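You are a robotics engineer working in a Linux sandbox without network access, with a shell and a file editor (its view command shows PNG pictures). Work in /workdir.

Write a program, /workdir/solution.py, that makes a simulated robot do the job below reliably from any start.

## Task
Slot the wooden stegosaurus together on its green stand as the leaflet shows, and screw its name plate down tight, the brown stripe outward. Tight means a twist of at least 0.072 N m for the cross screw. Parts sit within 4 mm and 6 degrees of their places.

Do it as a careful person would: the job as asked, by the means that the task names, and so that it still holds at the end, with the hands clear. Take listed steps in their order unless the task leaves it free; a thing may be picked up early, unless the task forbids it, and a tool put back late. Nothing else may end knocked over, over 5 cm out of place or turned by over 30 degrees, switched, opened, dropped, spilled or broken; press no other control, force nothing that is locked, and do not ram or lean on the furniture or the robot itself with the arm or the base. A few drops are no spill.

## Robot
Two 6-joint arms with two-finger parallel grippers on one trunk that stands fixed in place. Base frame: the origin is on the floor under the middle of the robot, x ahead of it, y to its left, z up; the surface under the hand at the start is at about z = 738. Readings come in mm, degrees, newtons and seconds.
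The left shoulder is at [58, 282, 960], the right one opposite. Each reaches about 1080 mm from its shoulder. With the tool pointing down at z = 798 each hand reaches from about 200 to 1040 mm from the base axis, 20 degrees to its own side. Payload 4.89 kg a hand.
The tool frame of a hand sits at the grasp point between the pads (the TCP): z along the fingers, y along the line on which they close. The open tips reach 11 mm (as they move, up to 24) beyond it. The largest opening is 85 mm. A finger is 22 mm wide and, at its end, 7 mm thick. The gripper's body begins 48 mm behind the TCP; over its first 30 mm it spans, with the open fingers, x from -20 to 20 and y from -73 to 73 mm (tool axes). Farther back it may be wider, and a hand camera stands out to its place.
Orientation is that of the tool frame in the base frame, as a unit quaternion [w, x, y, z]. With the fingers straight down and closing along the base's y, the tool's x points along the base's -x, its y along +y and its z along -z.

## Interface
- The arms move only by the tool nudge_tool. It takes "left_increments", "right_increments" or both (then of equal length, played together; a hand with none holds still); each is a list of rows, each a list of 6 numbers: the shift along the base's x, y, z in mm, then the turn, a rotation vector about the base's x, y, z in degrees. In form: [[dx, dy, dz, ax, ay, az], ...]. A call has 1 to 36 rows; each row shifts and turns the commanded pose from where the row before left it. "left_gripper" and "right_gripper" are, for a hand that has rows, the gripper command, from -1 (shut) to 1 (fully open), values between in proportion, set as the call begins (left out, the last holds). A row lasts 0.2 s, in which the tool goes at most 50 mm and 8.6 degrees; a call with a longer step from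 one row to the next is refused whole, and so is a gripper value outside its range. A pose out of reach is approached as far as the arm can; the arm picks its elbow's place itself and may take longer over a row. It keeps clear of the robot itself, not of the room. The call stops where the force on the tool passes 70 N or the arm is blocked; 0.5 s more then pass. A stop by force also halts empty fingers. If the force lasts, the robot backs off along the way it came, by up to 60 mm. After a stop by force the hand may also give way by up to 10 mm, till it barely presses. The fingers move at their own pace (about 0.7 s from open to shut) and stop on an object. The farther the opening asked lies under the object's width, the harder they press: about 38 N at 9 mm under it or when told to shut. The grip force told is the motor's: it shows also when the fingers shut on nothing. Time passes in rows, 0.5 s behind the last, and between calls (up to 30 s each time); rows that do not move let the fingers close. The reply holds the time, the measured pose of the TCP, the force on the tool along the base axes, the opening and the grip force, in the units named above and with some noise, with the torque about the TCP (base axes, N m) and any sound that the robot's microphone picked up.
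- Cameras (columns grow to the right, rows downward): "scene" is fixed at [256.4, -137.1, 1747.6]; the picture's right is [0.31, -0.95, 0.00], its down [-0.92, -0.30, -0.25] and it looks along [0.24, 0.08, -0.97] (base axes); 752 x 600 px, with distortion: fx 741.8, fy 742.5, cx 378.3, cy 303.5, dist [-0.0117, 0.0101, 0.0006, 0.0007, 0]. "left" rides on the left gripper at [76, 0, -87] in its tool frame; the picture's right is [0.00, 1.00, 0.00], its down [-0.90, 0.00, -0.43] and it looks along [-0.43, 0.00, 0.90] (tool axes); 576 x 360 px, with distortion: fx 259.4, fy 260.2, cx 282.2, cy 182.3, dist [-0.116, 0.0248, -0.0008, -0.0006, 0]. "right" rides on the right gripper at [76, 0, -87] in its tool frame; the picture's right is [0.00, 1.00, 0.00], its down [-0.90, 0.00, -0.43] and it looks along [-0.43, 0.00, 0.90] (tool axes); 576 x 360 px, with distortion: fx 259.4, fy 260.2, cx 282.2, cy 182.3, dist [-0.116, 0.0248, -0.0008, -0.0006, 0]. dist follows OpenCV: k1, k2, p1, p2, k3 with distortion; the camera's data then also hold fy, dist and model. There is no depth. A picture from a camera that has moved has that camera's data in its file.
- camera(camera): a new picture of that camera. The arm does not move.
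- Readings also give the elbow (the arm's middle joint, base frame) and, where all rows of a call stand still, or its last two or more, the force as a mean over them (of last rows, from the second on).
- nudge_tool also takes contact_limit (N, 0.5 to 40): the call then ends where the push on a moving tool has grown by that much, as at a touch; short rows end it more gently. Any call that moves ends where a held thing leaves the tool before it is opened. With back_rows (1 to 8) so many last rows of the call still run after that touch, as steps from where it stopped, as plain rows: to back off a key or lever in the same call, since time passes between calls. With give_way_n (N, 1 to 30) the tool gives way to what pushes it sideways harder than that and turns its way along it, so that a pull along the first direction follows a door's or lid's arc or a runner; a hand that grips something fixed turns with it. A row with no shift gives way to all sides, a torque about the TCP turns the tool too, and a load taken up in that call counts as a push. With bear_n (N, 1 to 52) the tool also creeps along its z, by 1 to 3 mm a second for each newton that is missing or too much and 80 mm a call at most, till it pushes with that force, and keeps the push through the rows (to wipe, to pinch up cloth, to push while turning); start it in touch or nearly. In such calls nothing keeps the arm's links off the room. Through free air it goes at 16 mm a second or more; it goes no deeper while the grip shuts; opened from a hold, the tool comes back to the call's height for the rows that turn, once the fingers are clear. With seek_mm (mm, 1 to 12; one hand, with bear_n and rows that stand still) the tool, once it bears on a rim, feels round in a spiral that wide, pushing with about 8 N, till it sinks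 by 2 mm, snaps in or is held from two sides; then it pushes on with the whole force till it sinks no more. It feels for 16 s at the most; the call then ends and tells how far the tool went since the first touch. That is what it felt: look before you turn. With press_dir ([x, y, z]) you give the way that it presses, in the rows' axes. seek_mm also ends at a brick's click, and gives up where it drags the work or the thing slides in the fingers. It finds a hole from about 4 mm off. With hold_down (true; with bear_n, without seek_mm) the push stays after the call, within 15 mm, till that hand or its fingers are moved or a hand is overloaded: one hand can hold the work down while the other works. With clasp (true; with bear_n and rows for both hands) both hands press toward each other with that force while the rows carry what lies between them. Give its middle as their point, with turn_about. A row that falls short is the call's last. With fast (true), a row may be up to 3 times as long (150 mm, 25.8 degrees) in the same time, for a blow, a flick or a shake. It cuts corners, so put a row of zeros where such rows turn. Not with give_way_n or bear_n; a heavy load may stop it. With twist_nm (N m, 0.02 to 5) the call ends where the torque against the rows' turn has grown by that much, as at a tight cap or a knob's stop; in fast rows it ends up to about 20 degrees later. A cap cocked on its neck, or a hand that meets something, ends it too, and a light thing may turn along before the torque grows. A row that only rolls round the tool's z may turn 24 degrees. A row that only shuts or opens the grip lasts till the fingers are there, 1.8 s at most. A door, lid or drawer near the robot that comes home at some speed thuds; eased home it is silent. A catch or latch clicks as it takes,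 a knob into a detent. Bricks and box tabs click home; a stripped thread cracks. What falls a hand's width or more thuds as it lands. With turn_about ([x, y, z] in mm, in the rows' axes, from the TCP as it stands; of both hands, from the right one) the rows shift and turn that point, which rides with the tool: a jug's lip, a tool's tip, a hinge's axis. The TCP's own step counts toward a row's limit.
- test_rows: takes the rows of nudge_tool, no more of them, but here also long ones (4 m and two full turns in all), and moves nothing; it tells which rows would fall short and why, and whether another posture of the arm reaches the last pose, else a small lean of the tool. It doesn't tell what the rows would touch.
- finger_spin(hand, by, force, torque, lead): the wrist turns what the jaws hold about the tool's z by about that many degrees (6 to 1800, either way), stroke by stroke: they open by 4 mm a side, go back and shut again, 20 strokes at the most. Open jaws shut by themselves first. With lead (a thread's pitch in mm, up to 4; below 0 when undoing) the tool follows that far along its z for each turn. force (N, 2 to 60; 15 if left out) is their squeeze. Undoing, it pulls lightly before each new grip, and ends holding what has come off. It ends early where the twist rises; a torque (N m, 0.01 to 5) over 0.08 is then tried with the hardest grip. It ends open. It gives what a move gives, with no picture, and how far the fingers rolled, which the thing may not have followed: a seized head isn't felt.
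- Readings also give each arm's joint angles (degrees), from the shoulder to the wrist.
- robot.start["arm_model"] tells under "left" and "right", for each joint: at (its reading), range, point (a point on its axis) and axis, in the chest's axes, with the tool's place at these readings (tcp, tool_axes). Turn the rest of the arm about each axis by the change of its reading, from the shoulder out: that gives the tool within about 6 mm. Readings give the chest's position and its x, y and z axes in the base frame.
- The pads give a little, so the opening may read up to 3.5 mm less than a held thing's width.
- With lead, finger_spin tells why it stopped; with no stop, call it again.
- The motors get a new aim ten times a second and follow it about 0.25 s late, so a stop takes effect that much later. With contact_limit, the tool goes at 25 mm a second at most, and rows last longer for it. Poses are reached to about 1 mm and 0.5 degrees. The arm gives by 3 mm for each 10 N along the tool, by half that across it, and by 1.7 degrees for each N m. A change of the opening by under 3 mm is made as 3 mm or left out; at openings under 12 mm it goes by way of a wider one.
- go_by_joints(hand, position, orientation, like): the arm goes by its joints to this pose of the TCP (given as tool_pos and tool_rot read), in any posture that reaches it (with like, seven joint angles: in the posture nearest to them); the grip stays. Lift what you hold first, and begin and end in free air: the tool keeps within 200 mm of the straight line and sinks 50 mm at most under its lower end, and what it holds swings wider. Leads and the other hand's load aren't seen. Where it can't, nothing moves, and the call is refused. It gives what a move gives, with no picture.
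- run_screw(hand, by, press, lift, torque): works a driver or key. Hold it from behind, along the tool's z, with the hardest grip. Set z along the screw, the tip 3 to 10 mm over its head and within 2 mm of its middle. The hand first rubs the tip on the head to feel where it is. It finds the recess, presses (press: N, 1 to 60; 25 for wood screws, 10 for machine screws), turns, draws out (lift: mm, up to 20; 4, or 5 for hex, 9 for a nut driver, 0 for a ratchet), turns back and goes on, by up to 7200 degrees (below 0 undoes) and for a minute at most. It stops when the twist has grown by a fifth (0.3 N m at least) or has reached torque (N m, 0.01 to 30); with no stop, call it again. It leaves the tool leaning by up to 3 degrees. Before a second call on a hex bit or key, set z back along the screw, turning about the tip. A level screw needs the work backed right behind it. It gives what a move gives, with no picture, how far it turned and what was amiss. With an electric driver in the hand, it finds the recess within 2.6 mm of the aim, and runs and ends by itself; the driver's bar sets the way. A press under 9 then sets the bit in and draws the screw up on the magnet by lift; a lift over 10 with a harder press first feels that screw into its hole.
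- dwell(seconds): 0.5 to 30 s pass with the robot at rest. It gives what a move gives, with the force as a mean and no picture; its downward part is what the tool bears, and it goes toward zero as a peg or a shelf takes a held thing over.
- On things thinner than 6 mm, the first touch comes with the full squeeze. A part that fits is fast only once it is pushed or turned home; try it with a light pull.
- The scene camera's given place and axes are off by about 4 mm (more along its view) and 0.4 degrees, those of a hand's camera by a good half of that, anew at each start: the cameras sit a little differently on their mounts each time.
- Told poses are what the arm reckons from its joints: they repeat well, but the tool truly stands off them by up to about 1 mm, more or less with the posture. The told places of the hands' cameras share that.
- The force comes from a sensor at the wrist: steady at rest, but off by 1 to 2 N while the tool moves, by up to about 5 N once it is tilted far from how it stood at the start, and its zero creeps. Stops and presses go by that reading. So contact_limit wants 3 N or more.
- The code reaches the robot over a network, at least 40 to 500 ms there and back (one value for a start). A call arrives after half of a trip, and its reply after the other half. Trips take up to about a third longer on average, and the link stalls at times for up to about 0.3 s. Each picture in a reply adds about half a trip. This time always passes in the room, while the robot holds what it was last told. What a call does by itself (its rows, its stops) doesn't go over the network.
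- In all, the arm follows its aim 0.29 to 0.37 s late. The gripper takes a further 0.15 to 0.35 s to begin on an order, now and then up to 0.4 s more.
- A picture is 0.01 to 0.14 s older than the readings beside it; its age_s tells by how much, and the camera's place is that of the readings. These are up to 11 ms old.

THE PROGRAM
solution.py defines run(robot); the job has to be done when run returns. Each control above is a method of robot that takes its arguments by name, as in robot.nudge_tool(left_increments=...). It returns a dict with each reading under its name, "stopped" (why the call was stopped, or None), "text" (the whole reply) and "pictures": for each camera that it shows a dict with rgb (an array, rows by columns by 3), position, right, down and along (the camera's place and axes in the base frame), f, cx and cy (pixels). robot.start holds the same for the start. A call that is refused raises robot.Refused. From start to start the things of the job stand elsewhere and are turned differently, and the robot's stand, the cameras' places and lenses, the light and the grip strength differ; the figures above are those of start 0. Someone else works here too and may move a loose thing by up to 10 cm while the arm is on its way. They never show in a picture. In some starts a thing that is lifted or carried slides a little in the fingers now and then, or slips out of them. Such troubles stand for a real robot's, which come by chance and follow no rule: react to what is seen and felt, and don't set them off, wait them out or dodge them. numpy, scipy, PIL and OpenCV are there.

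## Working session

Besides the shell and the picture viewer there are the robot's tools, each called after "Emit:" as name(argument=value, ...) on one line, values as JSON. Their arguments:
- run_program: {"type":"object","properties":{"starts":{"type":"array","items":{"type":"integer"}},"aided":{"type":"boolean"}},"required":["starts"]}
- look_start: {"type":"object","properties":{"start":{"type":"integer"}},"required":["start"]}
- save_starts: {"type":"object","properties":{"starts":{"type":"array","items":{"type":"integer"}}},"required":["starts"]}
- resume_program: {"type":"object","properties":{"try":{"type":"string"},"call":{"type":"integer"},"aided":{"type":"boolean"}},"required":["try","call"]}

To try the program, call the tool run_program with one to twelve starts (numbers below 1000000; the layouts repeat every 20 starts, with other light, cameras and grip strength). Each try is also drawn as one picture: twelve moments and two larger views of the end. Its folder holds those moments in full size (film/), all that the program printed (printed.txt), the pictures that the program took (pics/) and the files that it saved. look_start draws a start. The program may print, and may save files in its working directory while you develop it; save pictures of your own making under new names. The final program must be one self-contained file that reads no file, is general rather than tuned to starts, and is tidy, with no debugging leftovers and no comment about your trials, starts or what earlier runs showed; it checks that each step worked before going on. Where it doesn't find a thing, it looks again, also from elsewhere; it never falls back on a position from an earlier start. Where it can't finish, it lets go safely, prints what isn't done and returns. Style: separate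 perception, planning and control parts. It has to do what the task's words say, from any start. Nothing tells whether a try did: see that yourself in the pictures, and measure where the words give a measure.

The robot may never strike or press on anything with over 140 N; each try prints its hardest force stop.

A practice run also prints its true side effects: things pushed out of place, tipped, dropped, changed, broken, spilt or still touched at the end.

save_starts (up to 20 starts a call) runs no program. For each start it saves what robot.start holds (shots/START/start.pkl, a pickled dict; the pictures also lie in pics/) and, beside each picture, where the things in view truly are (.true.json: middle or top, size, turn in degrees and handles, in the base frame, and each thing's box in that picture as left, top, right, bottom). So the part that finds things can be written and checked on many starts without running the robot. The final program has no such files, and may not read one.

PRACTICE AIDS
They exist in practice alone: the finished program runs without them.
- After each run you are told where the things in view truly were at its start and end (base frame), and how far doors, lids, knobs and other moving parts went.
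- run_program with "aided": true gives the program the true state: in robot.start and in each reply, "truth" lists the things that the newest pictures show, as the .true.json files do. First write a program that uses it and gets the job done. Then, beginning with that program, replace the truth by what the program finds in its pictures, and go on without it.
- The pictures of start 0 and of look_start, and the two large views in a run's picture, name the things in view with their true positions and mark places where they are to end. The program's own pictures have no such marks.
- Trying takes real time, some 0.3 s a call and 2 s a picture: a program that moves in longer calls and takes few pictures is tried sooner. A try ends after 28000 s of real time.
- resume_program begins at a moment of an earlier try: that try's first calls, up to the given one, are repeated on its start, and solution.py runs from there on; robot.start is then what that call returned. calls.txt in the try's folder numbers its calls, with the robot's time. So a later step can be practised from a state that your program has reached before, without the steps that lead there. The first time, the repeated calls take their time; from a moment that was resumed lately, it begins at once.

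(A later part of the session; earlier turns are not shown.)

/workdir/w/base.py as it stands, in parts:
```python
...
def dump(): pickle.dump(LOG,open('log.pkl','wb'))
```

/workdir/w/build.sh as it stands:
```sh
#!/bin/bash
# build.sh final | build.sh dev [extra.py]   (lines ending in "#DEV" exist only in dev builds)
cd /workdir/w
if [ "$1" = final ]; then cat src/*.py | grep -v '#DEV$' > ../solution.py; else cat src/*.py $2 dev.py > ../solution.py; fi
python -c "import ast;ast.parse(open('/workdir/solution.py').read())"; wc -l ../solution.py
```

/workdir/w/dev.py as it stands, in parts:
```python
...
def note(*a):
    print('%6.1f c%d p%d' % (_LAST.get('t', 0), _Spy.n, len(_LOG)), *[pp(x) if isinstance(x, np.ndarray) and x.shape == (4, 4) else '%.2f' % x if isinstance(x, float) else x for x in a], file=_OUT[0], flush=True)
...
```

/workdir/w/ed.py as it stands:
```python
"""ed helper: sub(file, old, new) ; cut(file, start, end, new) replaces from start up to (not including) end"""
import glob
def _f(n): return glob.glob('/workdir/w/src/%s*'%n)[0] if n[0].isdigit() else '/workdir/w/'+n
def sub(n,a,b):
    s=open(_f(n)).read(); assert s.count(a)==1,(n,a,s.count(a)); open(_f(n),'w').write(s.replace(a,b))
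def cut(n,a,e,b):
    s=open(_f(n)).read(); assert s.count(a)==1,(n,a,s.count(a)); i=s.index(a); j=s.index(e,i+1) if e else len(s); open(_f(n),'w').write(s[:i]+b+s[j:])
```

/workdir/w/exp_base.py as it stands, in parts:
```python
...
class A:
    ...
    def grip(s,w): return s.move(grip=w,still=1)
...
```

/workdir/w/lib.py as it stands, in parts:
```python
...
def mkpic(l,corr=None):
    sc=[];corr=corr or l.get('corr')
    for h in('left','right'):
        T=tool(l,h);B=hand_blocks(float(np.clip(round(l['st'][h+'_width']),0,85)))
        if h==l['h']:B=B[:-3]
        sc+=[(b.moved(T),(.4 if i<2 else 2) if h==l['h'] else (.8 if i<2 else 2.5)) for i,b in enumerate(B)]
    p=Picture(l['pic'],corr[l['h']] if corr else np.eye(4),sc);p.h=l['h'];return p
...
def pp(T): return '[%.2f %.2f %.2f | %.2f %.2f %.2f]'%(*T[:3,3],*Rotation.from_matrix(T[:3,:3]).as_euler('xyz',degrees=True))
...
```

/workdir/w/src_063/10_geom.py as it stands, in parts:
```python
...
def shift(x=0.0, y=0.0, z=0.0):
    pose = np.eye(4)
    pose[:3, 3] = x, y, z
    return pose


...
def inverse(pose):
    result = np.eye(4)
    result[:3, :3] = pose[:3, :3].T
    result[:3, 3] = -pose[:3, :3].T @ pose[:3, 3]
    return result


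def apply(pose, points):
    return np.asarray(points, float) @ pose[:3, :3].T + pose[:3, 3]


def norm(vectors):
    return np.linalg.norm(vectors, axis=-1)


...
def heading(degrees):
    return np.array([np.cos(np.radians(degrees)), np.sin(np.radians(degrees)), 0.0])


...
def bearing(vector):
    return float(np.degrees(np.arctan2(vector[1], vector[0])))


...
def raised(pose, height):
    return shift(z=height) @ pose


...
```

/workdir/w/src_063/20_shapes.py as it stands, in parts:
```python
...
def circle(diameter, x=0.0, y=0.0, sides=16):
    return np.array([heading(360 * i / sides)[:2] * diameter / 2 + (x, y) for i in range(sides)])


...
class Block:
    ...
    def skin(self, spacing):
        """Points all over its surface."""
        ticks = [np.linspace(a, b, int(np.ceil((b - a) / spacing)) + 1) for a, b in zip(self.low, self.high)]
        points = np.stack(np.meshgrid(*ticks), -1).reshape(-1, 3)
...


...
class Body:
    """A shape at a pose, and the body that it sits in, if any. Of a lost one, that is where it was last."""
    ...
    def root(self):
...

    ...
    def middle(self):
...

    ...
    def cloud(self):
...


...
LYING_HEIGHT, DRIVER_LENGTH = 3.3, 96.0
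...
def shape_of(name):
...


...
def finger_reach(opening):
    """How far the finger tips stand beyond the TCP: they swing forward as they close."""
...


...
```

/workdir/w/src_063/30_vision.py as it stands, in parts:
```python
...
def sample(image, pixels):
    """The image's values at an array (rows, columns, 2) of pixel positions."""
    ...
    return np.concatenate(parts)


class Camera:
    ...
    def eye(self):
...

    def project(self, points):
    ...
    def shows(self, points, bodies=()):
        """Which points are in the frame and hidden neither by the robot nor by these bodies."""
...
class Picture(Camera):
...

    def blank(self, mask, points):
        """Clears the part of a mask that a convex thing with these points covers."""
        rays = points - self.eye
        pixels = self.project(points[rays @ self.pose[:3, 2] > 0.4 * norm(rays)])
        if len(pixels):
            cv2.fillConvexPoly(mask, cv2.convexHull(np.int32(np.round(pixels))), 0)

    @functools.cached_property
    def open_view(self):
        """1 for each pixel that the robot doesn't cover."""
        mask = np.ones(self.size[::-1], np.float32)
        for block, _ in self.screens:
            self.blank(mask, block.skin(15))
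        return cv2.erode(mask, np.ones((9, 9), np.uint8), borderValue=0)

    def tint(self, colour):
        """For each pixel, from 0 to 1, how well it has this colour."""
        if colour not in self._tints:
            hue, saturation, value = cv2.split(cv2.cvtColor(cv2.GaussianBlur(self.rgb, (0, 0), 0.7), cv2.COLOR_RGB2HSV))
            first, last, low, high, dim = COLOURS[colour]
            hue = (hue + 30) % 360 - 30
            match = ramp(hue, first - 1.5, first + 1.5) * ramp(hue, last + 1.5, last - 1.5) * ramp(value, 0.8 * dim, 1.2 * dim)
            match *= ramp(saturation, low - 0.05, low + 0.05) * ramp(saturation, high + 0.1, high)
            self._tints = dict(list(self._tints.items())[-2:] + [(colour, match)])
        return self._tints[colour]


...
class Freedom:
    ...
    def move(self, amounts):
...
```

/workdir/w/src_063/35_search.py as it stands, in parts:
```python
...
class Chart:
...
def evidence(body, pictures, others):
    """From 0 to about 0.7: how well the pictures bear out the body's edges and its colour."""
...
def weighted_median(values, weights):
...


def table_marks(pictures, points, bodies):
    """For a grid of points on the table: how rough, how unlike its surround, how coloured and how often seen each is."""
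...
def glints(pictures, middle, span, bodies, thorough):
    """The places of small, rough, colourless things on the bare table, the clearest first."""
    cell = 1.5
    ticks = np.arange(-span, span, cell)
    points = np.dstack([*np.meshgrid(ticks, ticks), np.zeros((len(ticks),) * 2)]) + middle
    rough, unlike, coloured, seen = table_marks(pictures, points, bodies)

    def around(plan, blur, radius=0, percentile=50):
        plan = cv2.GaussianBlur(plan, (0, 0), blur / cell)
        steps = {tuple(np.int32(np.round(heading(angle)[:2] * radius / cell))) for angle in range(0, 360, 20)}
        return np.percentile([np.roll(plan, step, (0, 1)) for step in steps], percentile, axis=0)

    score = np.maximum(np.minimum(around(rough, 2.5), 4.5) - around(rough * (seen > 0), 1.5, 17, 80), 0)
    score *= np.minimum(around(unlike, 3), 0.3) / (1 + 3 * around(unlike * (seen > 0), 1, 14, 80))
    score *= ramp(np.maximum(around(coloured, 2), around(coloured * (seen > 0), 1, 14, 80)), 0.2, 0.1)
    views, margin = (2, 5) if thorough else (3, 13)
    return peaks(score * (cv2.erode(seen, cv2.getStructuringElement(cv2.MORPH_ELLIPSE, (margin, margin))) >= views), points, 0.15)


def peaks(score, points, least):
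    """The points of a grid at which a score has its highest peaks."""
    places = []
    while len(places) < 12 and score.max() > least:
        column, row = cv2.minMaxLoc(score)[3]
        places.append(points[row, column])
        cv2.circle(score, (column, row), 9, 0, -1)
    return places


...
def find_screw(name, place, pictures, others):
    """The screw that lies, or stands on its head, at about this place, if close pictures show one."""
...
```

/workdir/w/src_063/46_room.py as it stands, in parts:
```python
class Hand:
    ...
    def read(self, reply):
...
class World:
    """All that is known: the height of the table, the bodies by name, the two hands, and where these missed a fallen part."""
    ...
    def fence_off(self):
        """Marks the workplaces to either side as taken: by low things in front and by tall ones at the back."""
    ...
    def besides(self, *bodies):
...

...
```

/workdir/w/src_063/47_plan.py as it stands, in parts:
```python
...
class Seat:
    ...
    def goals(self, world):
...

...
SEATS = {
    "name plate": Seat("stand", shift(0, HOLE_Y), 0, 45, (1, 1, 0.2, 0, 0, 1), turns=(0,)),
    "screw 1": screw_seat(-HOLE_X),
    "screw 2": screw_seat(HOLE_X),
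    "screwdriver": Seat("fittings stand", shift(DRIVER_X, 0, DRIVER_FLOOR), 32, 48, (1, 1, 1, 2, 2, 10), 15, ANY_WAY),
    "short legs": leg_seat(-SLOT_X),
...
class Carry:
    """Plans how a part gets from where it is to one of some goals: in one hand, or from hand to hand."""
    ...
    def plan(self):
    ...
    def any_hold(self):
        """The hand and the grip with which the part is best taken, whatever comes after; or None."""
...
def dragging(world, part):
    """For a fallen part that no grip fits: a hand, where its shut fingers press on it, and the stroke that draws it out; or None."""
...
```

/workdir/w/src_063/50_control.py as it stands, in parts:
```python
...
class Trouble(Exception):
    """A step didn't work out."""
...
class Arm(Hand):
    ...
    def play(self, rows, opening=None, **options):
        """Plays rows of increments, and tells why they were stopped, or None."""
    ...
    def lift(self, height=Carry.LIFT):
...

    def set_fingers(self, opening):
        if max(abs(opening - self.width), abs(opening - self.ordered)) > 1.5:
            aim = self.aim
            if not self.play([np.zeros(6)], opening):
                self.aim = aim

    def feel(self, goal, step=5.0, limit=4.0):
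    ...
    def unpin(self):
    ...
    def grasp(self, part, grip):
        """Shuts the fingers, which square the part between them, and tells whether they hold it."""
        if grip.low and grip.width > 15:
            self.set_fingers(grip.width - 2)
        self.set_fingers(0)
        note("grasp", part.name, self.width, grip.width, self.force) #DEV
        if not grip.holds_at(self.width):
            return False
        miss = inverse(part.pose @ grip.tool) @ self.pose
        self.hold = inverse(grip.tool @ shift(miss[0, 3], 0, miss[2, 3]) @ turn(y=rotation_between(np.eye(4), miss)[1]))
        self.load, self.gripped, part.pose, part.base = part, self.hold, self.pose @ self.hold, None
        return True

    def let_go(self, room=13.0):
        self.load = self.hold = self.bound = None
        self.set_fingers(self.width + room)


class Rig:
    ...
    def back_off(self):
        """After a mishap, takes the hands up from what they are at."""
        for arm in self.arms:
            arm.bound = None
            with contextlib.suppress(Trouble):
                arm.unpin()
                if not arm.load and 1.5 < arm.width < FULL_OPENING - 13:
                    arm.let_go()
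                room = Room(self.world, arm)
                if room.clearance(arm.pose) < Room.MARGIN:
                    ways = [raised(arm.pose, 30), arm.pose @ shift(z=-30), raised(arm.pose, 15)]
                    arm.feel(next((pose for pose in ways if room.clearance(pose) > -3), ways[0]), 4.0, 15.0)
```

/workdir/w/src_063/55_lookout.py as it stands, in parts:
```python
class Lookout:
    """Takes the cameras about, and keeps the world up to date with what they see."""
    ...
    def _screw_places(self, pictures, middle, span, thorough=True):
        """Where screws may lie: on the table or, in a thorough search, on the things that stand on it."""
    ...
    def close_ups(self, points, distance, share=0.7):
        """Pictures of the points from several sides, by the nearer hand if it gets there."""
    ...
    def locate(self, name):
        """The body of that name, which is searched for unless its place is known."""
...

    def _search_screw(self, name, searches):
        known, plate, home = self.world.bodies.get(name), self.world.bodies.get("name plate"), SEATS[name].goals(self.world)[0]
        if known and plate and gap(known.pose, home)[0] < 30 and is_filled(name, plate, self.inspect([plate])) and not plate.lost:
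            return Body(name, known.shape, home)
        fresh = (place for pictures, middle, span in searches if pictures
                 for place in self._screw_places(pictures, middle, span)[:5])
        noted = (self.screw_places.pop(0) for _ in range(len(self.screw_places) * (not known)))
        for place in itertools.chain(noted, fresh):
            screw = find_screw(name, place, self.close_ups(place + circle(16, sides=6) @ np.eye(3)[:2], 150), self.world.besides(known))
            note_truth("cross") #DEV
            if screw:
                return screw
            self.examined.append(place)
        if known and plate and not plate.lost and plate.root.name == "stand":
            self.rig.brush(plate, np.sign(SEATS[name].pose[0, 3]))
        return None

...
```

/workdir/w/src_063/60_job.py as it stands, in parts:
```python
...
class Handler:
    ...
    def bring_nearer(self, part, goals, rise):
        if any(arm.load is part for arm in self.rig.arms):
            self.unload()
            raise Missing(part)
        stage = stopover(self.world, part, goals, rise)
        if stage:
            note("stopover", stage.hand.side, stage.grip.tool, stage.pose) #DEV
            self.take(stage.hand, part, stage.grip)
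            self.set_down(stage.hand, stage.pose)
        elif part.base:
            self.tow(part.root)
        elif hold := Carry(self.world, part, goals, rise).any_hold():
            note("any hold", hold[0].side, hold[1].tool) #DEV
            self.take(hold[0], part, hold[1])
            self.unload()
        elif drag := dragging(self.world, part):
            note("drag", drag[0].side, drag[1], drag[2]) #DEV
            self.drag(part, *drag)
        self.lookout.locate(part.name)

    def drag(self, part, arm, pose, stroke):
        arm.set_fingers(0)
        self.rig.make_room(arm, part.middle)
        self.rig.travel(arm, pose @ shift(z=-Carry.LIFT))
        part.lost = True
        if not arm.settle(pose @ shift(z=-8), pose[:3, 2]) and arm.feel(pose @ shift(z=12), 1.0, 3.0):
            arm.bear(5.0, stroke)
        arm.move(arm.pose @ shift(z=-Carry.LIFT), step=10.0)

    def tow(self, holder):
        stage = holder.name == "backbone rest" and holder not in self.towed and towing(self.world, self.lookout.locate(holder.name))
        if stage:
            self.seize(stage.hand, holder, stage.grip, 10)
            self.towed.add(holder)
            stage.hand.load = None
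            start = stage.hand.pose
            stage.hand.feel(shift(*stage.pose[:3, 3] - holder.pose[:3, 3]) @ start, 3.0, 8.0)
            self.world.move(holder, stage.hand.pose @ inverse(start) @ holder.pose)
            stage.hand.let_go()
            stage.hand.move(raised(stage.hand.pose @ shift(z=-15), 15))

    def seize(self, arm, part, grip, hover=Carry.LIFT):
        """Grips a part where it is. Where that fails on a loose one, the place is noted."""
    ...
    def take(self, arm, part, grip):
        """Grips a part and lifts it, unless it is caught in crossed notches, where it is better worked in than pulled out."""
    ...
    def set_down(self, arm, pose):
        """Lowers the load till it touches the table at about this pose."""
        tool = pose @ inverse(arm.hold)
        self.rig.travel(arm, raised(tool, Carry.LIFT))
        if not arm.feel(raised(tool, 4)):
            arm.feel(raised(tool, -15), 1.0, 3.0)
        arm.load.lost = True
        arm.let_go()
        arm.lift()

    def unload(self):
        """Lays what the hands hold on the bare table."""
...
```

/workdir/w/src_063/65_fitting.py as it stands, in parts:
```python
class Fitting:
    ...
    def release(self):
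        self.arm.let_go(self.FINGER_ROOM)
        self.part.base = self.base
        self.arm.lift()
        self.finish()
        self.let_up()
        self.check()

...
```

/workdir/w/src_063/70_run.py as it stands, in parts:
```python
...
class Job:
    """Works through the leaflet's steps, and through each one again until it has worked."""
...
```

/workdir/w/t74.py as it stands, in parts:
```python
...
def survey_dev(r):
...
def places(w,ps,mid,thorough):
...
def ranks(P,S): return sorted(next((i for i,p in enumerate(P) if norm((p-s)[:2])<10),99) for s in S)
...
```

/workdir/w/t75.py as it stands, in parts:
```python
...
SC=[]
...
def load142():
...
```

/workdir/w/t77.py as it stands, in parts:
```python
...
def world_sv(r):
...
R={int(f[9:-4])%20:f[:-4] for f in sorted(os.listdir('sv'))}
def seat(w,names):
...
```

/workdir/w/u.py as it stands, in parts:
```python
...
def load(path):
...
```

```bash
cd /workdir/w; export OMP_NUM_THREADS=1 OPENBLAS_NUM_THREADS=1; cat > t78.py <<'E'
from t77 import *
for f in sorted(os.listdir('sv'),key=lambda f:int(f[9:-4])%20):
    if f[:3]<'044': continue
    L=pickle.load(open('../runs/%s/log.pkl'%f[:-4],'rb'))
    a=next(l for l in L if l['tag'] not in('cal','sweep'));o=[]
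    for tag in ('put short legs','put backbone','put red rib','put head'):
        b=next((i for i,l in enumerate(L) if l['tag']==tag),None)
        if b and b+2<len(L):
            D=inverse(a['bodies']['stand'])@L[b+2]['bodies']['stand'];o.append('(%3d %3d %3d)'%(D[0,3],D[1,3],bearing(D[:3,0])))
    print(int(f[9:-4])%20,f[:-4],*o)
E
python t78.py &
cat > t79.py <<'E'
from t77 import *
for k in (8,7,13,17,12,3,6,16,2):
    o=[]
    for a in range(0,360,45):
        w=world_sv(R[k]);w.move(w.bodies['stand'],w.bodies['stand'].pose@shift(*20*heading(a)));seat(w,('name plate','short legs','tall legs','backbone'));B=w.bodies['backbone'].cloud
        for n in (*Job.RIBS,'tail spikes','head'):
            p=w.bodies.get(n)
            if p and cdist(B[:,:2],p.cloud[:,:2]).min()<45:
                if cdist(B,p.cloud).min()<4: o.append('%d:HIT %s'%(a,n))
                elif not Carry(w,p,SEATS[n].goals(w),SEATS[n].rise).plan(): o.append('%d:%s'%(a,n))
            seat(w,[n])
    print(k,o,flush=True)
E
timeout 550 python t79.py > r79.txt; wait; cat r79.txt
```

```text
0 047_start80 (  4  -8   0) (  3  -8   0) (  8  -8   0) (  9  -8   0)
0 053_start120 (  5 -12   1) (  5  -9   1) ( 11 -10   0) ( 12  -9   0)
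1 047_start81 (  6  -9   1) (  2  -9   2) (  7  -9   2) (  7  -9   2)
1 053_start121 (  6 -14  -1) (  2 -13  -1) (  6 -14   0) (  6 -14  -1)
2 053_start122 (  3  -7  -3) (  8  -6  -3) ( 12  -7  -4) ( 12  -6  -4)
3 047_start83
3 048_start83 (  1 -13  -1) (  3 -13  -2) (  8 -15  -2) (  9 -14  -2)
3 053_start123 (  5 -11   0) (  5 -11   0) (  9 -11   0) (  9 -11   0)
4 053_start124 (  0 -11  -1) (  4 -12  -1) ( 10 -12  -2) ( 10 -11  -2)
4 047_start84 (  6  -6   0) (  9  -5   0) ( 15  -5   0) ( 15  -4   0)
5 047_start85 ( -1  -7   0) ( -2  -7  -1) (  2  -7  -1) (  1  -8  -1)
6 048_start86 (  6  -7   0) (  5  -5   0) ( 10  -5   0) ( 10  -5   0)
6 045_start66 (  5  -6   0) ( 11  -5   0) ( 15  -5   0) ( 16  -4   0)
7 045_start107 (  8 -10   2) ( 12  -9   2) ( 16 -10   2) ( 17  -9   2)
7 044_start107
8 048_start88 (-11   8   0) (-11   9   0) ( -7   9   0) ( -7   8   0)
9 047_start89 ( -4  -6  -3) (  0  -7  -3) (  5  -7  -4) (  5  -6  -4)
9 044_start109 (  4  -6   0) (  4  -6  -1) (  9  -6  -1) (  9  -5  -1)
9 045_start89
10 048_start90 ( -2   8  -1) ( -2   8  -1) (  3   8  -2) (  3   6  -2)
11 062_start131 (  6  -8   0) (  6  -7   0) ( 12  -8   0) ( 12  -7   0)
11 053_start91 (  8  -9   0) (  8  -9   0) ( 11  -9   0) ( 12  -9   0)
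11 048_start91 (  5  -6   1) (  3  -7   0) (  7  -6   0)
12 048_start92 (  2 -10   0) (  2 -11   0) (  8 -13  -1) ( 10 -11  -2)
12 062_start132 ( -1  -6   0) ( -2  -6   0) (  2  -6   0) (  2  -6  -1)
13 044_start73 (  5  -7   0) (  8  -6   0) ( 13  -7   0) ( 13  -6   0)
13 062_start133 (  7  -8   0) ( 11  -7   0) ( 18  -8   0) ( 18  -8   0)
14 062_start134 (  2 -12   2) (  4 -12   2) (  7 -12   2) (  6 -13   2)
14 044_start74 ( -5 -13   1) ( -5 -14   1) (  0 -12   0) (  0 -12   0)
15 062_start135 (  3  -8   0) (  2  -8   0) (  7  -7  -1) (  7  -6  -1)
15 044_start75 (  1 -11  -1) (  0 -11  -1) ( 20  -7  -1) ( 20  -6  -1)
16 062_start136 (  2  -6   3) (  1  -6   4) ( 11  -7   2) ( 10  -5   2)
16 044_start76 (  3  -8  -1) (  4  -7   0) ( 10  -8   0) ( 10  -6   0)
17 045_start77 (  1  -8   2) (  6  -7   1) ( 11  -7   1) (  7  -5   2)
18 045_start78 ( -9  -9  -2) ( -5  -9  -2) (  0  -9  -2) (  0  -7  -2)
19 045_start79 (  0 -10   0) (  2  -9   0) (  4 -10   0) (  2  -6   1)
8 ['0:HIT yellow rib']
7 []
13 []
17 ['0:HIT orange rib']
12 ['135:head']
3 ['180:head']
6 []
16 []
2 []
```

```bash
cd /workdir/w; diff -r src src_063 && echo same; python - <<'E'
from ed import *
sub('50','''    def set_fingers(self, opening):
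        if max(abs(opening - self.width), abs(opening - self.ordered)) > 1.5:
            aim = self.aim
            if not self.play([np.zeros(6)], opening):
                self.aim = aim
''','''    def squeeze(self, opening):
        if max(abs(opening - self.width), abs(opening - self.ordered)) > 1.5:
            aim = self.aim
            if not self.play([np.zeros(6)], opening):
                self.aim = aim

    def set_fingers(self, opening):
        """Opens or shuts fingers that ought to be empty."""
        self.squeeze(opening)
        if self.width > opening + 3.5:
            self.let_go()
            raise Trouble(f"something is between the {self.side} fingers")
''')
sub('50','''            self.set_fingers(grip.width - 2)
        self.set_fingers(0)
''','''            self.squeeze(grip.width - 2)
        self.squeeze(0)
''')
sub('50','''        self.set_fingers(self.width + room)
''','''        self.squeeze(self.width + room)

    def release(self, room=13.0):
        """Lets go of the load and goes up till the fingers, even if they shut, are clear of it."""
        depth = self.load.cloud[:, 2].max() - self.pose[2, 3] + finger_reach(0)
        self.let_go(room)
        self.lift(max(Carry.LIFT, depth + 12))
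''')
sub('65','''        self.arm.let_go(self.FINGER_ROOM)
        self.part.base = self.base
        self.arm.lift()
''','''        self.part.base = self.base
        self.arm.release(self.FINGER_ROOM)
''')
sub('60','''        arm.load.lost = True
        arm.let_go()
        arm.lift()
''','''        arm.load.lost = True
        arm.release()
''')
sub('60','''        arm.let_go()
        arm.lift()
        helper.unpin()
        return True''','''        arm.release()
        helper.unpin()
        return True''')
E
grep -n "let_go\|set_fingers\|\.lift(" src/*.py
```

```text
same
src/50_control.py:102:    def set_fingers(self, opening):
src/50_control.py:106:            self.let_go()
src/50_control.py:151:    def let_go(self, room=13.0):
src/50_control.py:158:        self.let_go(room)
src/50_control.py:159:        self.lift(max(Carry.LIFT, depth + 12))
src/50_control.py:228:        arm.set_fingers(0)
src/50_control.py:252:            arm.set_fingers(0)
src/50_control.py:257:                arm.lift()
src/50_control.py:267:                    arm.let_go()
src/55_lookout.py:86:        arm.set_fingers(FULL_OPENING)
src/60_job.py:60:        arm.set_fingers(0)
src/60_job.py:77:            stage.hand.let_go()
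src/60_job.py:95:        arm.set_fingers(opening)
src/60_job.py:132:            arm.let_go()
src/60_job.py:139:            arm.lift(Carry.LIFT - 16)
src/60_job.py:146:        taker.set_fingers(second.grip.opening)
src/60_job.py:150:            taker.set_fingers(second.grip.opening)
src/60_job.py:153:        giver.let_go()
src/60_job.py:211:                arm.set_fingers(0)
src/65_fitting.py:58:        self.helper.set_fingers(FULL_OPENING)
src/65_fitting.py:183:        self.arm.let_go()
src/65_fitting.py:428:        self.arm.let_go()
```

```bash
cd /workdir/w; export OMP_NUM_THREADS=1 OPENBLAS_NUM_THREADS=1; python - <<'E'
from ed import *
sub('50','''    def release(self, room=13.0):
        """Lets go of the load and goes up till the fingers, even if they shut, are clear of it."""
        depth = self.load.cloud[:, 2].max() - self.pose[2, 3] + finger_reach(0)
        self.let_go(room)
        self.lift(max(Carry.LIFT, depth + 12))
''','''    def release(self, part, room=13.0):
        """Lets go of a part and goes up till the fingers, even if they shut, are clear of it."""
        self.let_go(room)
        self.lift(max(Carry.LIFT, part.cloud[:, 2].max() + 12 + finger_reach(0) - self.pose[2, 3]))
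''')
sub('65','self.arm.release(self.FINGER_ROOM)','self.arm.release(self.part, self.FINGER_ROOM)')
sub('60','''        arm.load.lost = True
        arm.release()
''','''        arm.load.lost = True
        arm.release(arm.load)
''')
sub('60','''        arm.release()
        helper.unpin()''','''        arm.release(part)
        helper.unpin()''')
cut('60','''        elif part.base:
            self.tow(part.root)''','''    def drag(''','''        elif self.tow(part.root):
            return
        elif part.root.name != "stand" and (hold := Carry(self.world, part, goals, rise).any_hold()):
            note("any hold", hold[0].side, hold[1].tool) #DEV
            self.take(hold[0], part, hold[1])
            self.unload()
        elif not part.base and (drag := dragging(self.world, part)):
            note("drag", drag[0].side, drag[1], drag[2]) #DEV
            self.drag(part, *drag)
        part.lost = True
        self.lookout.locate(part.name)

''')
sub('60','''    def tow(self, holder):
''','''    def tow(self, holder):
        """Draws the backbone's rest nearer, once only, and tells whether it did."""
''')
sub('60','''            stage.hand.move(raised(stage.hand.pose @ shift(z=-15), 15))
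''','''            stage.hand.move(raised(stage.hand.pose @ shift(z=-15), 15))
        return bool(stage)
''')
E
cat > t80.py <<'E'
from t75 import *
import os
def disagreement(ps,points,bodies):
    V=[];W=[]
    for p in ps:
        view=p.open_view.copy()
        for body in bodies:
            for block in body.shape.blocks: p.blank(view,apply(body.pose,block.skin(8)))
        g=np.log(cv2.GaussianBlur(p.rgb,(0,0),0.8).mean(2)+20)
        tex=np.abs(g-cv2.GaussianBlur(g,(0,0),2.5))
        px=p.project(points);V.append(sample(tex,px));W.append(sample(cv2.erode(view,np.ones((7,7),np.uint8)),px)>.99)
    return np.array(V),np.array(W)
def feats(w,ps,mid,S,tag):
    bodies=[b for b in w.besides()]
    P=glints(ps,mid,430,bodies,True);sc=list(SC);hull=cv2.convexHull(np.float32(np.vstack([b.cloud for b in bodies])[:,:2]))
    ring=np.array([r*heading(a) for r in (16,24,32,40) for a in range(0,360,10)])
    V,W=disagreement(ps,np.array(P)[:,None]+ring,bodies);out=[]
    for i,(p,s) in enumerate(zip(P,sc)):
        v=V[:,i][W[:,i]]
        out.append((tag,any(norm((p-q)[:2])<10 for q in S),s,cv2.pointPolygonTest(hull,tuple(map(float,p[:2])),True),*apply(inverse(w.bench),p)[:2],np.median(v),v.mean()))
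    return out
if __name__=='__main__':
    k=int(sys.argv[1]);R=[]
    if k==0:
        w,mid,get=load142()
        for a,b in ((184,204),(242,262),(289,309),(344,364)): R+=feats(w,get(a,b),mid,[apply(w.bench,(-75,126,0))],'142_%d'%a)
    for f in sorted(os.listdir('sv'))[k::2]:
        w,ps,S,mid=survey_dev(f[:-4]);R+=feats(w,[ps[i] for i in (0,6,7,8,9,10,-4,-3,-2,-1)],mid,np.array(S),f[:-4])
    pickle.dump(R,open('r80_%d.pkl'%k,'wb'))
E
python t80.py 0 & python t80.py 1; wait; cat > t81.py <<'E'
import pickle,numpy as np,collections
np.set_printoptions(precision=3,suppress=True,linewidth=170)
R=sum([pickle.load(open('r80_%d.pkl'%k,'rb')) for k in (0,1)],[]);tags=np.array([r[0] for r in R]);A=np.array([r[1:] for r in R],float)
ok=(np.abs(A[:,3])<330)&(np.abs(A[:,4])<430);A=A[ok];tags=tags[ok];T=A[:,0]==1
q=[0,5,25,50,75,95,100]
print(T.sum(),(~T).sum())
for n,c in (('score',1),('hull',2),('med',5),('mean',6)):
    print(n,np.percentile(A[T,c],q),np.percentile(A[~T&(A[:,2]<-40),c],q),np.percentile(A[~T&(A[:,2]>=-40),c],q),sep='\n   ')
print(A[tags=='142_289'])
def ramp(x,a,b): return np.clip((x-a)/(b-a),0,1)
for name,s in (('plain',A[:,1]),('hull',A[:,1]*(.4+.6*ramp(A[:,2],-90,-20))),('mean',A[:,1]/(A[:,6]+.01)),('mean2',A[:,1]/(A[:,6])),('med',A[:,1]/(A[:,5]))):
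    r=[((s>s[i])&~T&(tags==tags[i])).sum() for i in np.flatnonzero(T)];print(name,sum(r),[int(x) for x in r[:4]],sorted(collections.Counter(map(int,r)).items()))
E
python t81.py
```

```text
109 567
score
   [0.38  0.424 0.57  0.75  0.92  1.138 1.23 ]
   [0.21  0.31  0.482 0.59  0.833 1.004 1.08 ]
   [0.22 0.37 0.45 0.53 0.66 0.85 1.05]
hull
   [-88.068 -56.347 -31.997  34.721 122.665 182.07  234.492]
   [-301.774 -211.423 -139.433 -115.628  -87.46   -48.329  -46.833]
   [-39.202   5.469  48.398  75.158 144.757 216.614 257.503]
med
   [0.003 0.003 0.004 0.005 0.006 0.013 0.026]
   [0.004 0.007 0.011 0.016 0.02  0.041 0.061]
   [0.003 0.004 0.006 0.007 0.009 0.017 0.115]
mean
   [0.005 0.005 0.007 0.008 0.011 0.034 0.044]
   [0.016 0.018 0.032 0.04  0.051 0.063 0.071]
   [0.009 0.013 0.019 0.022 0.027 0.041 0.143]
[[   0.       1.07  -183.276 -287.052  245.359    0.015    0.05 ]
 [   0.       1.06  -104.66  -243.02  -290.179    0.013    0.042]
 [   0.       0.87  -136.804 -238.412  256.329    0.012    0.021]
 [   0.       0.85  -207.644 -323.026 -355.081    0.013    0.054]
 [   0.       0.84   -90.131 -194.494  234.5      0.007    0.019]
 [   0.       0.66   -87.267 -205.885 -298.133    0.016    0.04 ]
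 [   0.       0.61  -164.78  -269.391  238.426    0.015    0.047]
 [   0.       0.6      5.469  237.952 -198.225    0.006    0.03 ]
 [   0.       0.59   -85.437 -201.65   155.266    0.008    0.039]
 [   0.       0.57   250.739  129.964   62.784    0.008    0.022]
 [   1.       0.57    45.134  -74.005  126.046    0.005    0.008]]
plain 253 [7, 9, 5, 0] [(0, 36), (1, 19), (2, 14), (3, 12), (4, 2), (5, 13), (6, 4), (7, 4), (8, 1), (9, 3), (10, 1)]
hull 258 [5, 1, 3, 0] [(0, 30), (1, 19), (2, 20), (3, 12), (4, 6), (5, 8), (6, 6), (7, 4), (8, 2), (9, 1), (10, 1)]
mean 110 [1, 0, 0, 0] [(0, 87), (1, 6), (2, 2), (4, 1), (5, 2), (6, 4), (8, 3), (9, 2), (10, 2)]
mean2 109 [0, 0, 0, 0] [(0, 91), (1, 3), (3, 4), (6, 1), (7, 3), (9, 4), (10, 2), (11, 1)]
med 158 [2, 1, 1, 0] [(0, 71), (1, 13), (2, 6), (3, 2), (4, 1), (5, 4), (6, 1), (7, 2), (8, 1), (9, 5), (10, 3)]
```

```bash
cd /workdir/w; export OMP_NUM_THREADS=1 OPENBLAS_NUM_THREADS=1; python - <<'E'
from ed import *
sub('35','''def peaks(score, points, least):''','''def clutter(place, pictures, bodies):
    """How much there is to see around a place: little on the bare table, much at the edges of things and beyond its own."""
    ring, details = place + np.array([radius * heading(angle) for radius in (16, 24, 32, 40) for angle in range(0, 360, 10)]), []
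    for picture in pictures:
        pixels = picture.project(ring)[None]
        details.append(sample(picture.detail, pixels)[sample(picture.open_view, pixels) * picture.shows(ring, bodies) > 0.99])
    return np.concatenate(details + [[0.02]]).mean()


def peaks(score, points, least):''')
sub('30','''    def tint(self, colour):''','''    @functools.cached_property
    def detail(self):
        grey = np.log(cv2.GaussianBlur(self.rgb, (0, 0), 0.8).mean(2) + 20)
        return np.abs(grey - cv2.GaussianBlur(grey, (0, 0), 2.5))

    def tint(self, colour):''')
sub('t80.py','np.median(v),v.mean()))','clutter(p,ps,bodies),v.mean(),(U[i]*(Sn[i]>0)).sum()/(Sn[i]>0).sum(),(Ro[i]*(Sn[i]>0)).sum()/(Sn[i]>0).sum(),(M[i]*(Sn[i]>0)).sum()/(Sn[i]>0).sum()))')
sub('t80.py',';out=[]\n',';out=[];Ro,U,_,Sn=table_marks(ps,np.array(P)[:,None]+ring,bodies);M=weighted_median(V,W*1.)\n')
E
python t80.py 0 & python t80.py 1; wait; cat >> t81.py <<'E'
for c,n in ((5,'clutter'),(6,'mean'),(7,'unlike'),(8,'rough'),(9,'medtex')):
    print(n,np.percentile(A[T,c],q),np.percentile(A[~T,c],q))
    for pc in (10,25,50):
        s=A[:,1]/np.minimum(A[:,c],np.percentile(A[~T,c],pc))
        r=[((s>s[i])&~T&(tags==tags[i])).sum() for i in np.flatnonzero(T)];print('  ',pc,sum(r),[int(x) for x in r[:3]],sorted(collections.Counter(map(int,r)).items()))
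E
python t81.py | tail -20
```

```text
clutter [0.005 0.005 0.007 0.009 0.011 0.033 0.057] [0.013 0.017 0.02  0.024 0.033 0.05  0.144]
   10 67 [1, 0, 0] [(0, 91), (1, 8), (3, 1), (4, 1), (5, 1), (6, 4), (7, 2), (9, 1)]
   25 65 [0, 0, 0] [(0, 94), (1, 5), (3, 1), (4, 1), (5, 1), (6, 3), (7, 3), (9, 1)]
   50 76 [0, 0, 0] [(0, 93), (1, 3), (2, 2), (3, 1), (4, 1), (5, 2), (6, 1), (7, 4), (9, 2)]
mean [0.005 0.005 0.007 0.008 0.011 0.034 0.044] [0.009 0.013 0.019 0.023 0.031 0.051 0.143]
   10 78 [1, 0, 0] [(0, 87), (1, 10), (3, 1), (4, 2), (5, 2), (6, 4), (7, 2), (9, 1)]
   25 74 [0, 0, 0] [(0, 90), (1, 8), (3, 1), (4, 2), (5, 1), (6, 2), (7, 3), (8, 1), (9, 1)]
   50 84 [0, 0, 0] [(0, 90), (1, 5), (2, 3), (3, 1), (4, 2), (6, 1), (7, 3), (8, 1), (9, 3)]
unlike [0.006 0.008 0.01  0.018 0.026 0.092 0.141] [0.014 0.035 0.05  0.059 0.078 0.109 0.375]
   10 77 [1, 3, 0] [(0, 88), (1, 9), (3, 2), (4, 1), (5, 3), (6, 2), (7, 2), (8, 1), (9, 1)]
   25 76 [1, 2, 0] [(0, 88), (1, 9), (2, 1), (3, 2), (4, 2), (6, 1), (7, 4), (8, 1), (9, 1)]
   50 75 [0, 2, 0] [(0, 90), (1, 6), (2, 1), (3, 4), (4, 1), (6, 1), (7, 4), (8, 1), (9, 1)]
rough [0.097 0.119 0.18  0.217 0.279 0.414 0.759] [0.128 0.196 0.333 0.463 0.579 0.809 1.329]
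   10 172 [7, 9, 5] [(0, 55), (1, 16), (2, 15), (3, 5), (4, 5), (5, 3), (6, 2), (7, 4), (8, 1), (9, 2), (10, 1)]
   25 122 [7, 5, 4] [(0, 75), (1, 11), (2, 3), (3, 6), (4, 2), (5, 3), (6, 3), (7, 3), (8, 2), (9, 1)]
   50 90 [2, 2, 1] [(0, 77), (1, 15), (2, 7), (3, 1), (4, 2), (5, 2), (6, 1), (7, 1), (9, 3)]
medtex [0.004 0.004 0.005 0.007 0.011 0.04  0.051] [0.009 0.016 0.02  0.025 0.032 0.046 0.102]
   10 70 [0, 2, 0] [(0, 90), (1, 6), (2, 2), (3, 2), (4, 1), (5, 3), (6, 2), (7, 2), (9, 1)]
   25 73 [0, 2, 0] [(0, 89), (1, 7), (2, 3), (3, 1), (4, 2), (5, 1), (6, 1), (7, 3), (8, 1), (9, 1)]
   50 70 [0, 2, 0] [(0, 90), (1, 8), (2, 2), (4, 2), (5, 1), (6, 1), (7, 2), (8, 2), (9, 1)]
```

```bash
cd /workdir/w; export OMP_NUM_THREADS=1 OPENBLAS_NUM_THREADS=1; cp src_063/30_vision.py src_063/35_search.py src/; python - <<'E'
from ed import *
sub('35','''    views, margin = (2, 5) if thorough else (3, 13)''','''    score *= 1 + 2 * ramp(around(unlike * (seen > 0), 24) / (around(np.sign(seen), 24) + 0.01), 0.06, 0.025)
    views, margin = (2, 5) if thorough else (3, 13)''')
E
cat > t82.py <<'E'
from t75 import *
import os,collections
k=int(sys.argv[1]);R={}
old={};exec(open('src_063/35_search.py').read(),dict(vars(lib)),old);new=lib.glints
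if k==0:
    w,mid,get=load142()
    for a,b in ((184,204),(242,262),(289,309),(344,364),(109,114)): print(ranks(places(w,get(a,b),mid,True),[apply(w.bench,(-75,126,0))]),end=' ')
for f in sorted(os.listdir('sv'))[k::2]:
    w,ps,S,mid=survey_dev(f[:-4])
    for n,g in (('old',old['glints']),('new',new)):
        lib.glints=g
        R.setdefault((n,'survey'),[]).extend(ranks(places(w,ps,mid,False),np.array(S)))
        R.setdefault((n,'wide'),[]).extend(ranks([p for p in g([ps[i] for i in (0,6,7,8,9,10,-4,-3,-2,-1)],mid,430,w.besides(),True) if np.all(np.abs(apply(inverse(w.bench),p)[:2])<(330,430))],np.array(S)))
for key,r in R.items(): print(k,key,sorted(collections.Counter(r).items()))
E
timeout 570 python t82.py 0 & timeout 570 python t82.py 1; wait
```

```text
1 ('old', 'survey') [(0, 27), (1, 24), (2, 3)]
1 ('old', 'wide') [(0, 16), (1, 7), (2, 7), (3, 5), (4, 5), (5, 4), (6, 6), (7, 1), (10, 1), (99, 2)]
1 ('new', 'survey') [(0, 25), (1, 23), (2, 3), (3, 3)]
1 ('new', 'wide') [(0, 24), (1, 22), (3, 3), (7, 2), (99, 3)]
[0] [5] [4] [0] [0] 0 ('old', 'survey') [(0, 27), (1, 23), (2, 3), (99, 1)]
0 ('old', 'wide') [(0, 13), (1, 10), (2, 7), (3, 7), (4, 2), (5, 3), (6, 2), (7, 4), (8, 3), (9, 1), (10, 1), (11, 1)]
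0 ('new', 'survey') [(0, 27), (1, 24), (2, 2), (9, 1)]
0 ('new', 'wide') [(0, 26), (1, 18), (2, 5), (3, 1), (8, 1), (9, 3)]
```

```bash
cd /workdir/w; export OMP_NUM_THREADS=1 OPENBLAS_NUM_THREADS=1; python - <<'E'
from ed import *
sub('35','''the clearest first."""
    cell''','''the clearest and loneliest first."""
    cell''')
sub('55','''            screw = find_screw(name, place, self.close_ups(place + circle(16, sides=6) @ np.eye(3)[:2], 150), self.world.besides(known))
''','''            screw = self._examine(name, place, self.world.besides(known))
''')
sub('55','''    def _search_screw(self''','''    def _examine(self, name, place, others):
        """The screw that close pictures show at this place or, as it may have been moved, near by; else None."""
        pictures = self.close_ups(place + circle(16, sides=6) @ np.eye(3)[:2], 150)
        screw = find_screw(name, place, pictures, others)
        for near in self._screw_places(pictures, np.r_[place[:2], self.middle[2]], 130)[:3] if pictures and not screw else ():
            screw = screw or find_screw(name, near, pictures, others)
        return screw

    def _search_screw(self''')
E
cat > t83.py <<'E'
from t75 import *
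w,mid,get=load142();lo=Lookout.__new__(Lookout);lo.world=w;lo.examined=[]
for (a,b),pl in (((109,114),(-25,134)),):
    lo.close_ups=lambda *_:get(a,b);t=time.time();s=lo._examine('screw 2',apply(w.bench,(*pl,LYING_HEIGHT)),w.besides());print(s and pp(s.pose),time.time()-t)
D=pickle.load(open('screws.pkl','rb'));n=0;t=time.time()
for i,d in enumerate(D):
    if d['true'] is not None or i%2: continue
    l=d['ls'][-1];w=World([]);w.table=l['table']
    for k,T in l['bodies'].items():
        if not k.startswith('screw '): w.bodies[k]=Body(k,shape_of(k),T)
    w.fence_off();lo.world=w;lo.close_ups=lambda *_:[mkpic(l) for l in d['ls']];s=lo._examine('screw 2',d['place'],w.besides());n+=1
    if s:
        S=[t['centre'] for l in d['ls'] for t in l['truth'] or [] if t['name']=='cross screw' and 'centre' in t]
        print(i,d['r'],int(norm(s.middle-d['place'])),min([int(norm(s.middle-c)) for c in S],default=999),round(evidence(s,lo.close_ups(),w.besides()),2),end='; ',flush=True)
    if time.time()-t>480: break
print(n,len(D),time.time()-t)
E
python t83.py
```

```text
[397.47 -51.44 742.79 | 0.00 -78.00 0.82] 15.820661544799805
13 394 517.44153881073
```

```bash
cd /workdir/w; export OMP_NUM_THREADS=1 OPENBLAS_NUM_THREADS=1; python - <<'E'
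from ed import *
cut('55','''        for near in self._screw_places(pictures, np.r_''','''    def _search_screw(self''','''        if screw or not pictures:
            return screw
        clearest = glints(pictures, np.r_[place[:2], self.middle[2]], 130, others, thorough=True)[:1]
        return next((find_screw(name, near, pictures, others) for near in clearest if norm(near - place) > 6), None)

''')
sub('t83.py','>480','>240')
E
python t83.py; ./build.sh final; python unused.py
```

```text
[397.43 -51.41 742.75 | 0.00 -78.00 0.27] 12.195508241653442
14 394 252.79023098945618
3341 ../solution.py
local sight watching 3121
150 0
['        def in_the_open(pose):', '        first, last = in_the_open(self.hand.pose), in_the_open(goal)', '        print("Not done: " + ", ".join(map(" ".join, self.steps)) if self.steps else "All done.")', '        print(f"Couldn\'t {verb} the {name}: {reason}.")']
```

```bash
cd /workdir/w; cp -r src src_064; cp ../solution.py final_064.py; md5sum ../solution.py; python -c "import ast;ast.parse(open('../solution.py').read())"
```

```text
61aadb7930ba2eba1d18b4b8b2c1baa2  ../solution.py
```

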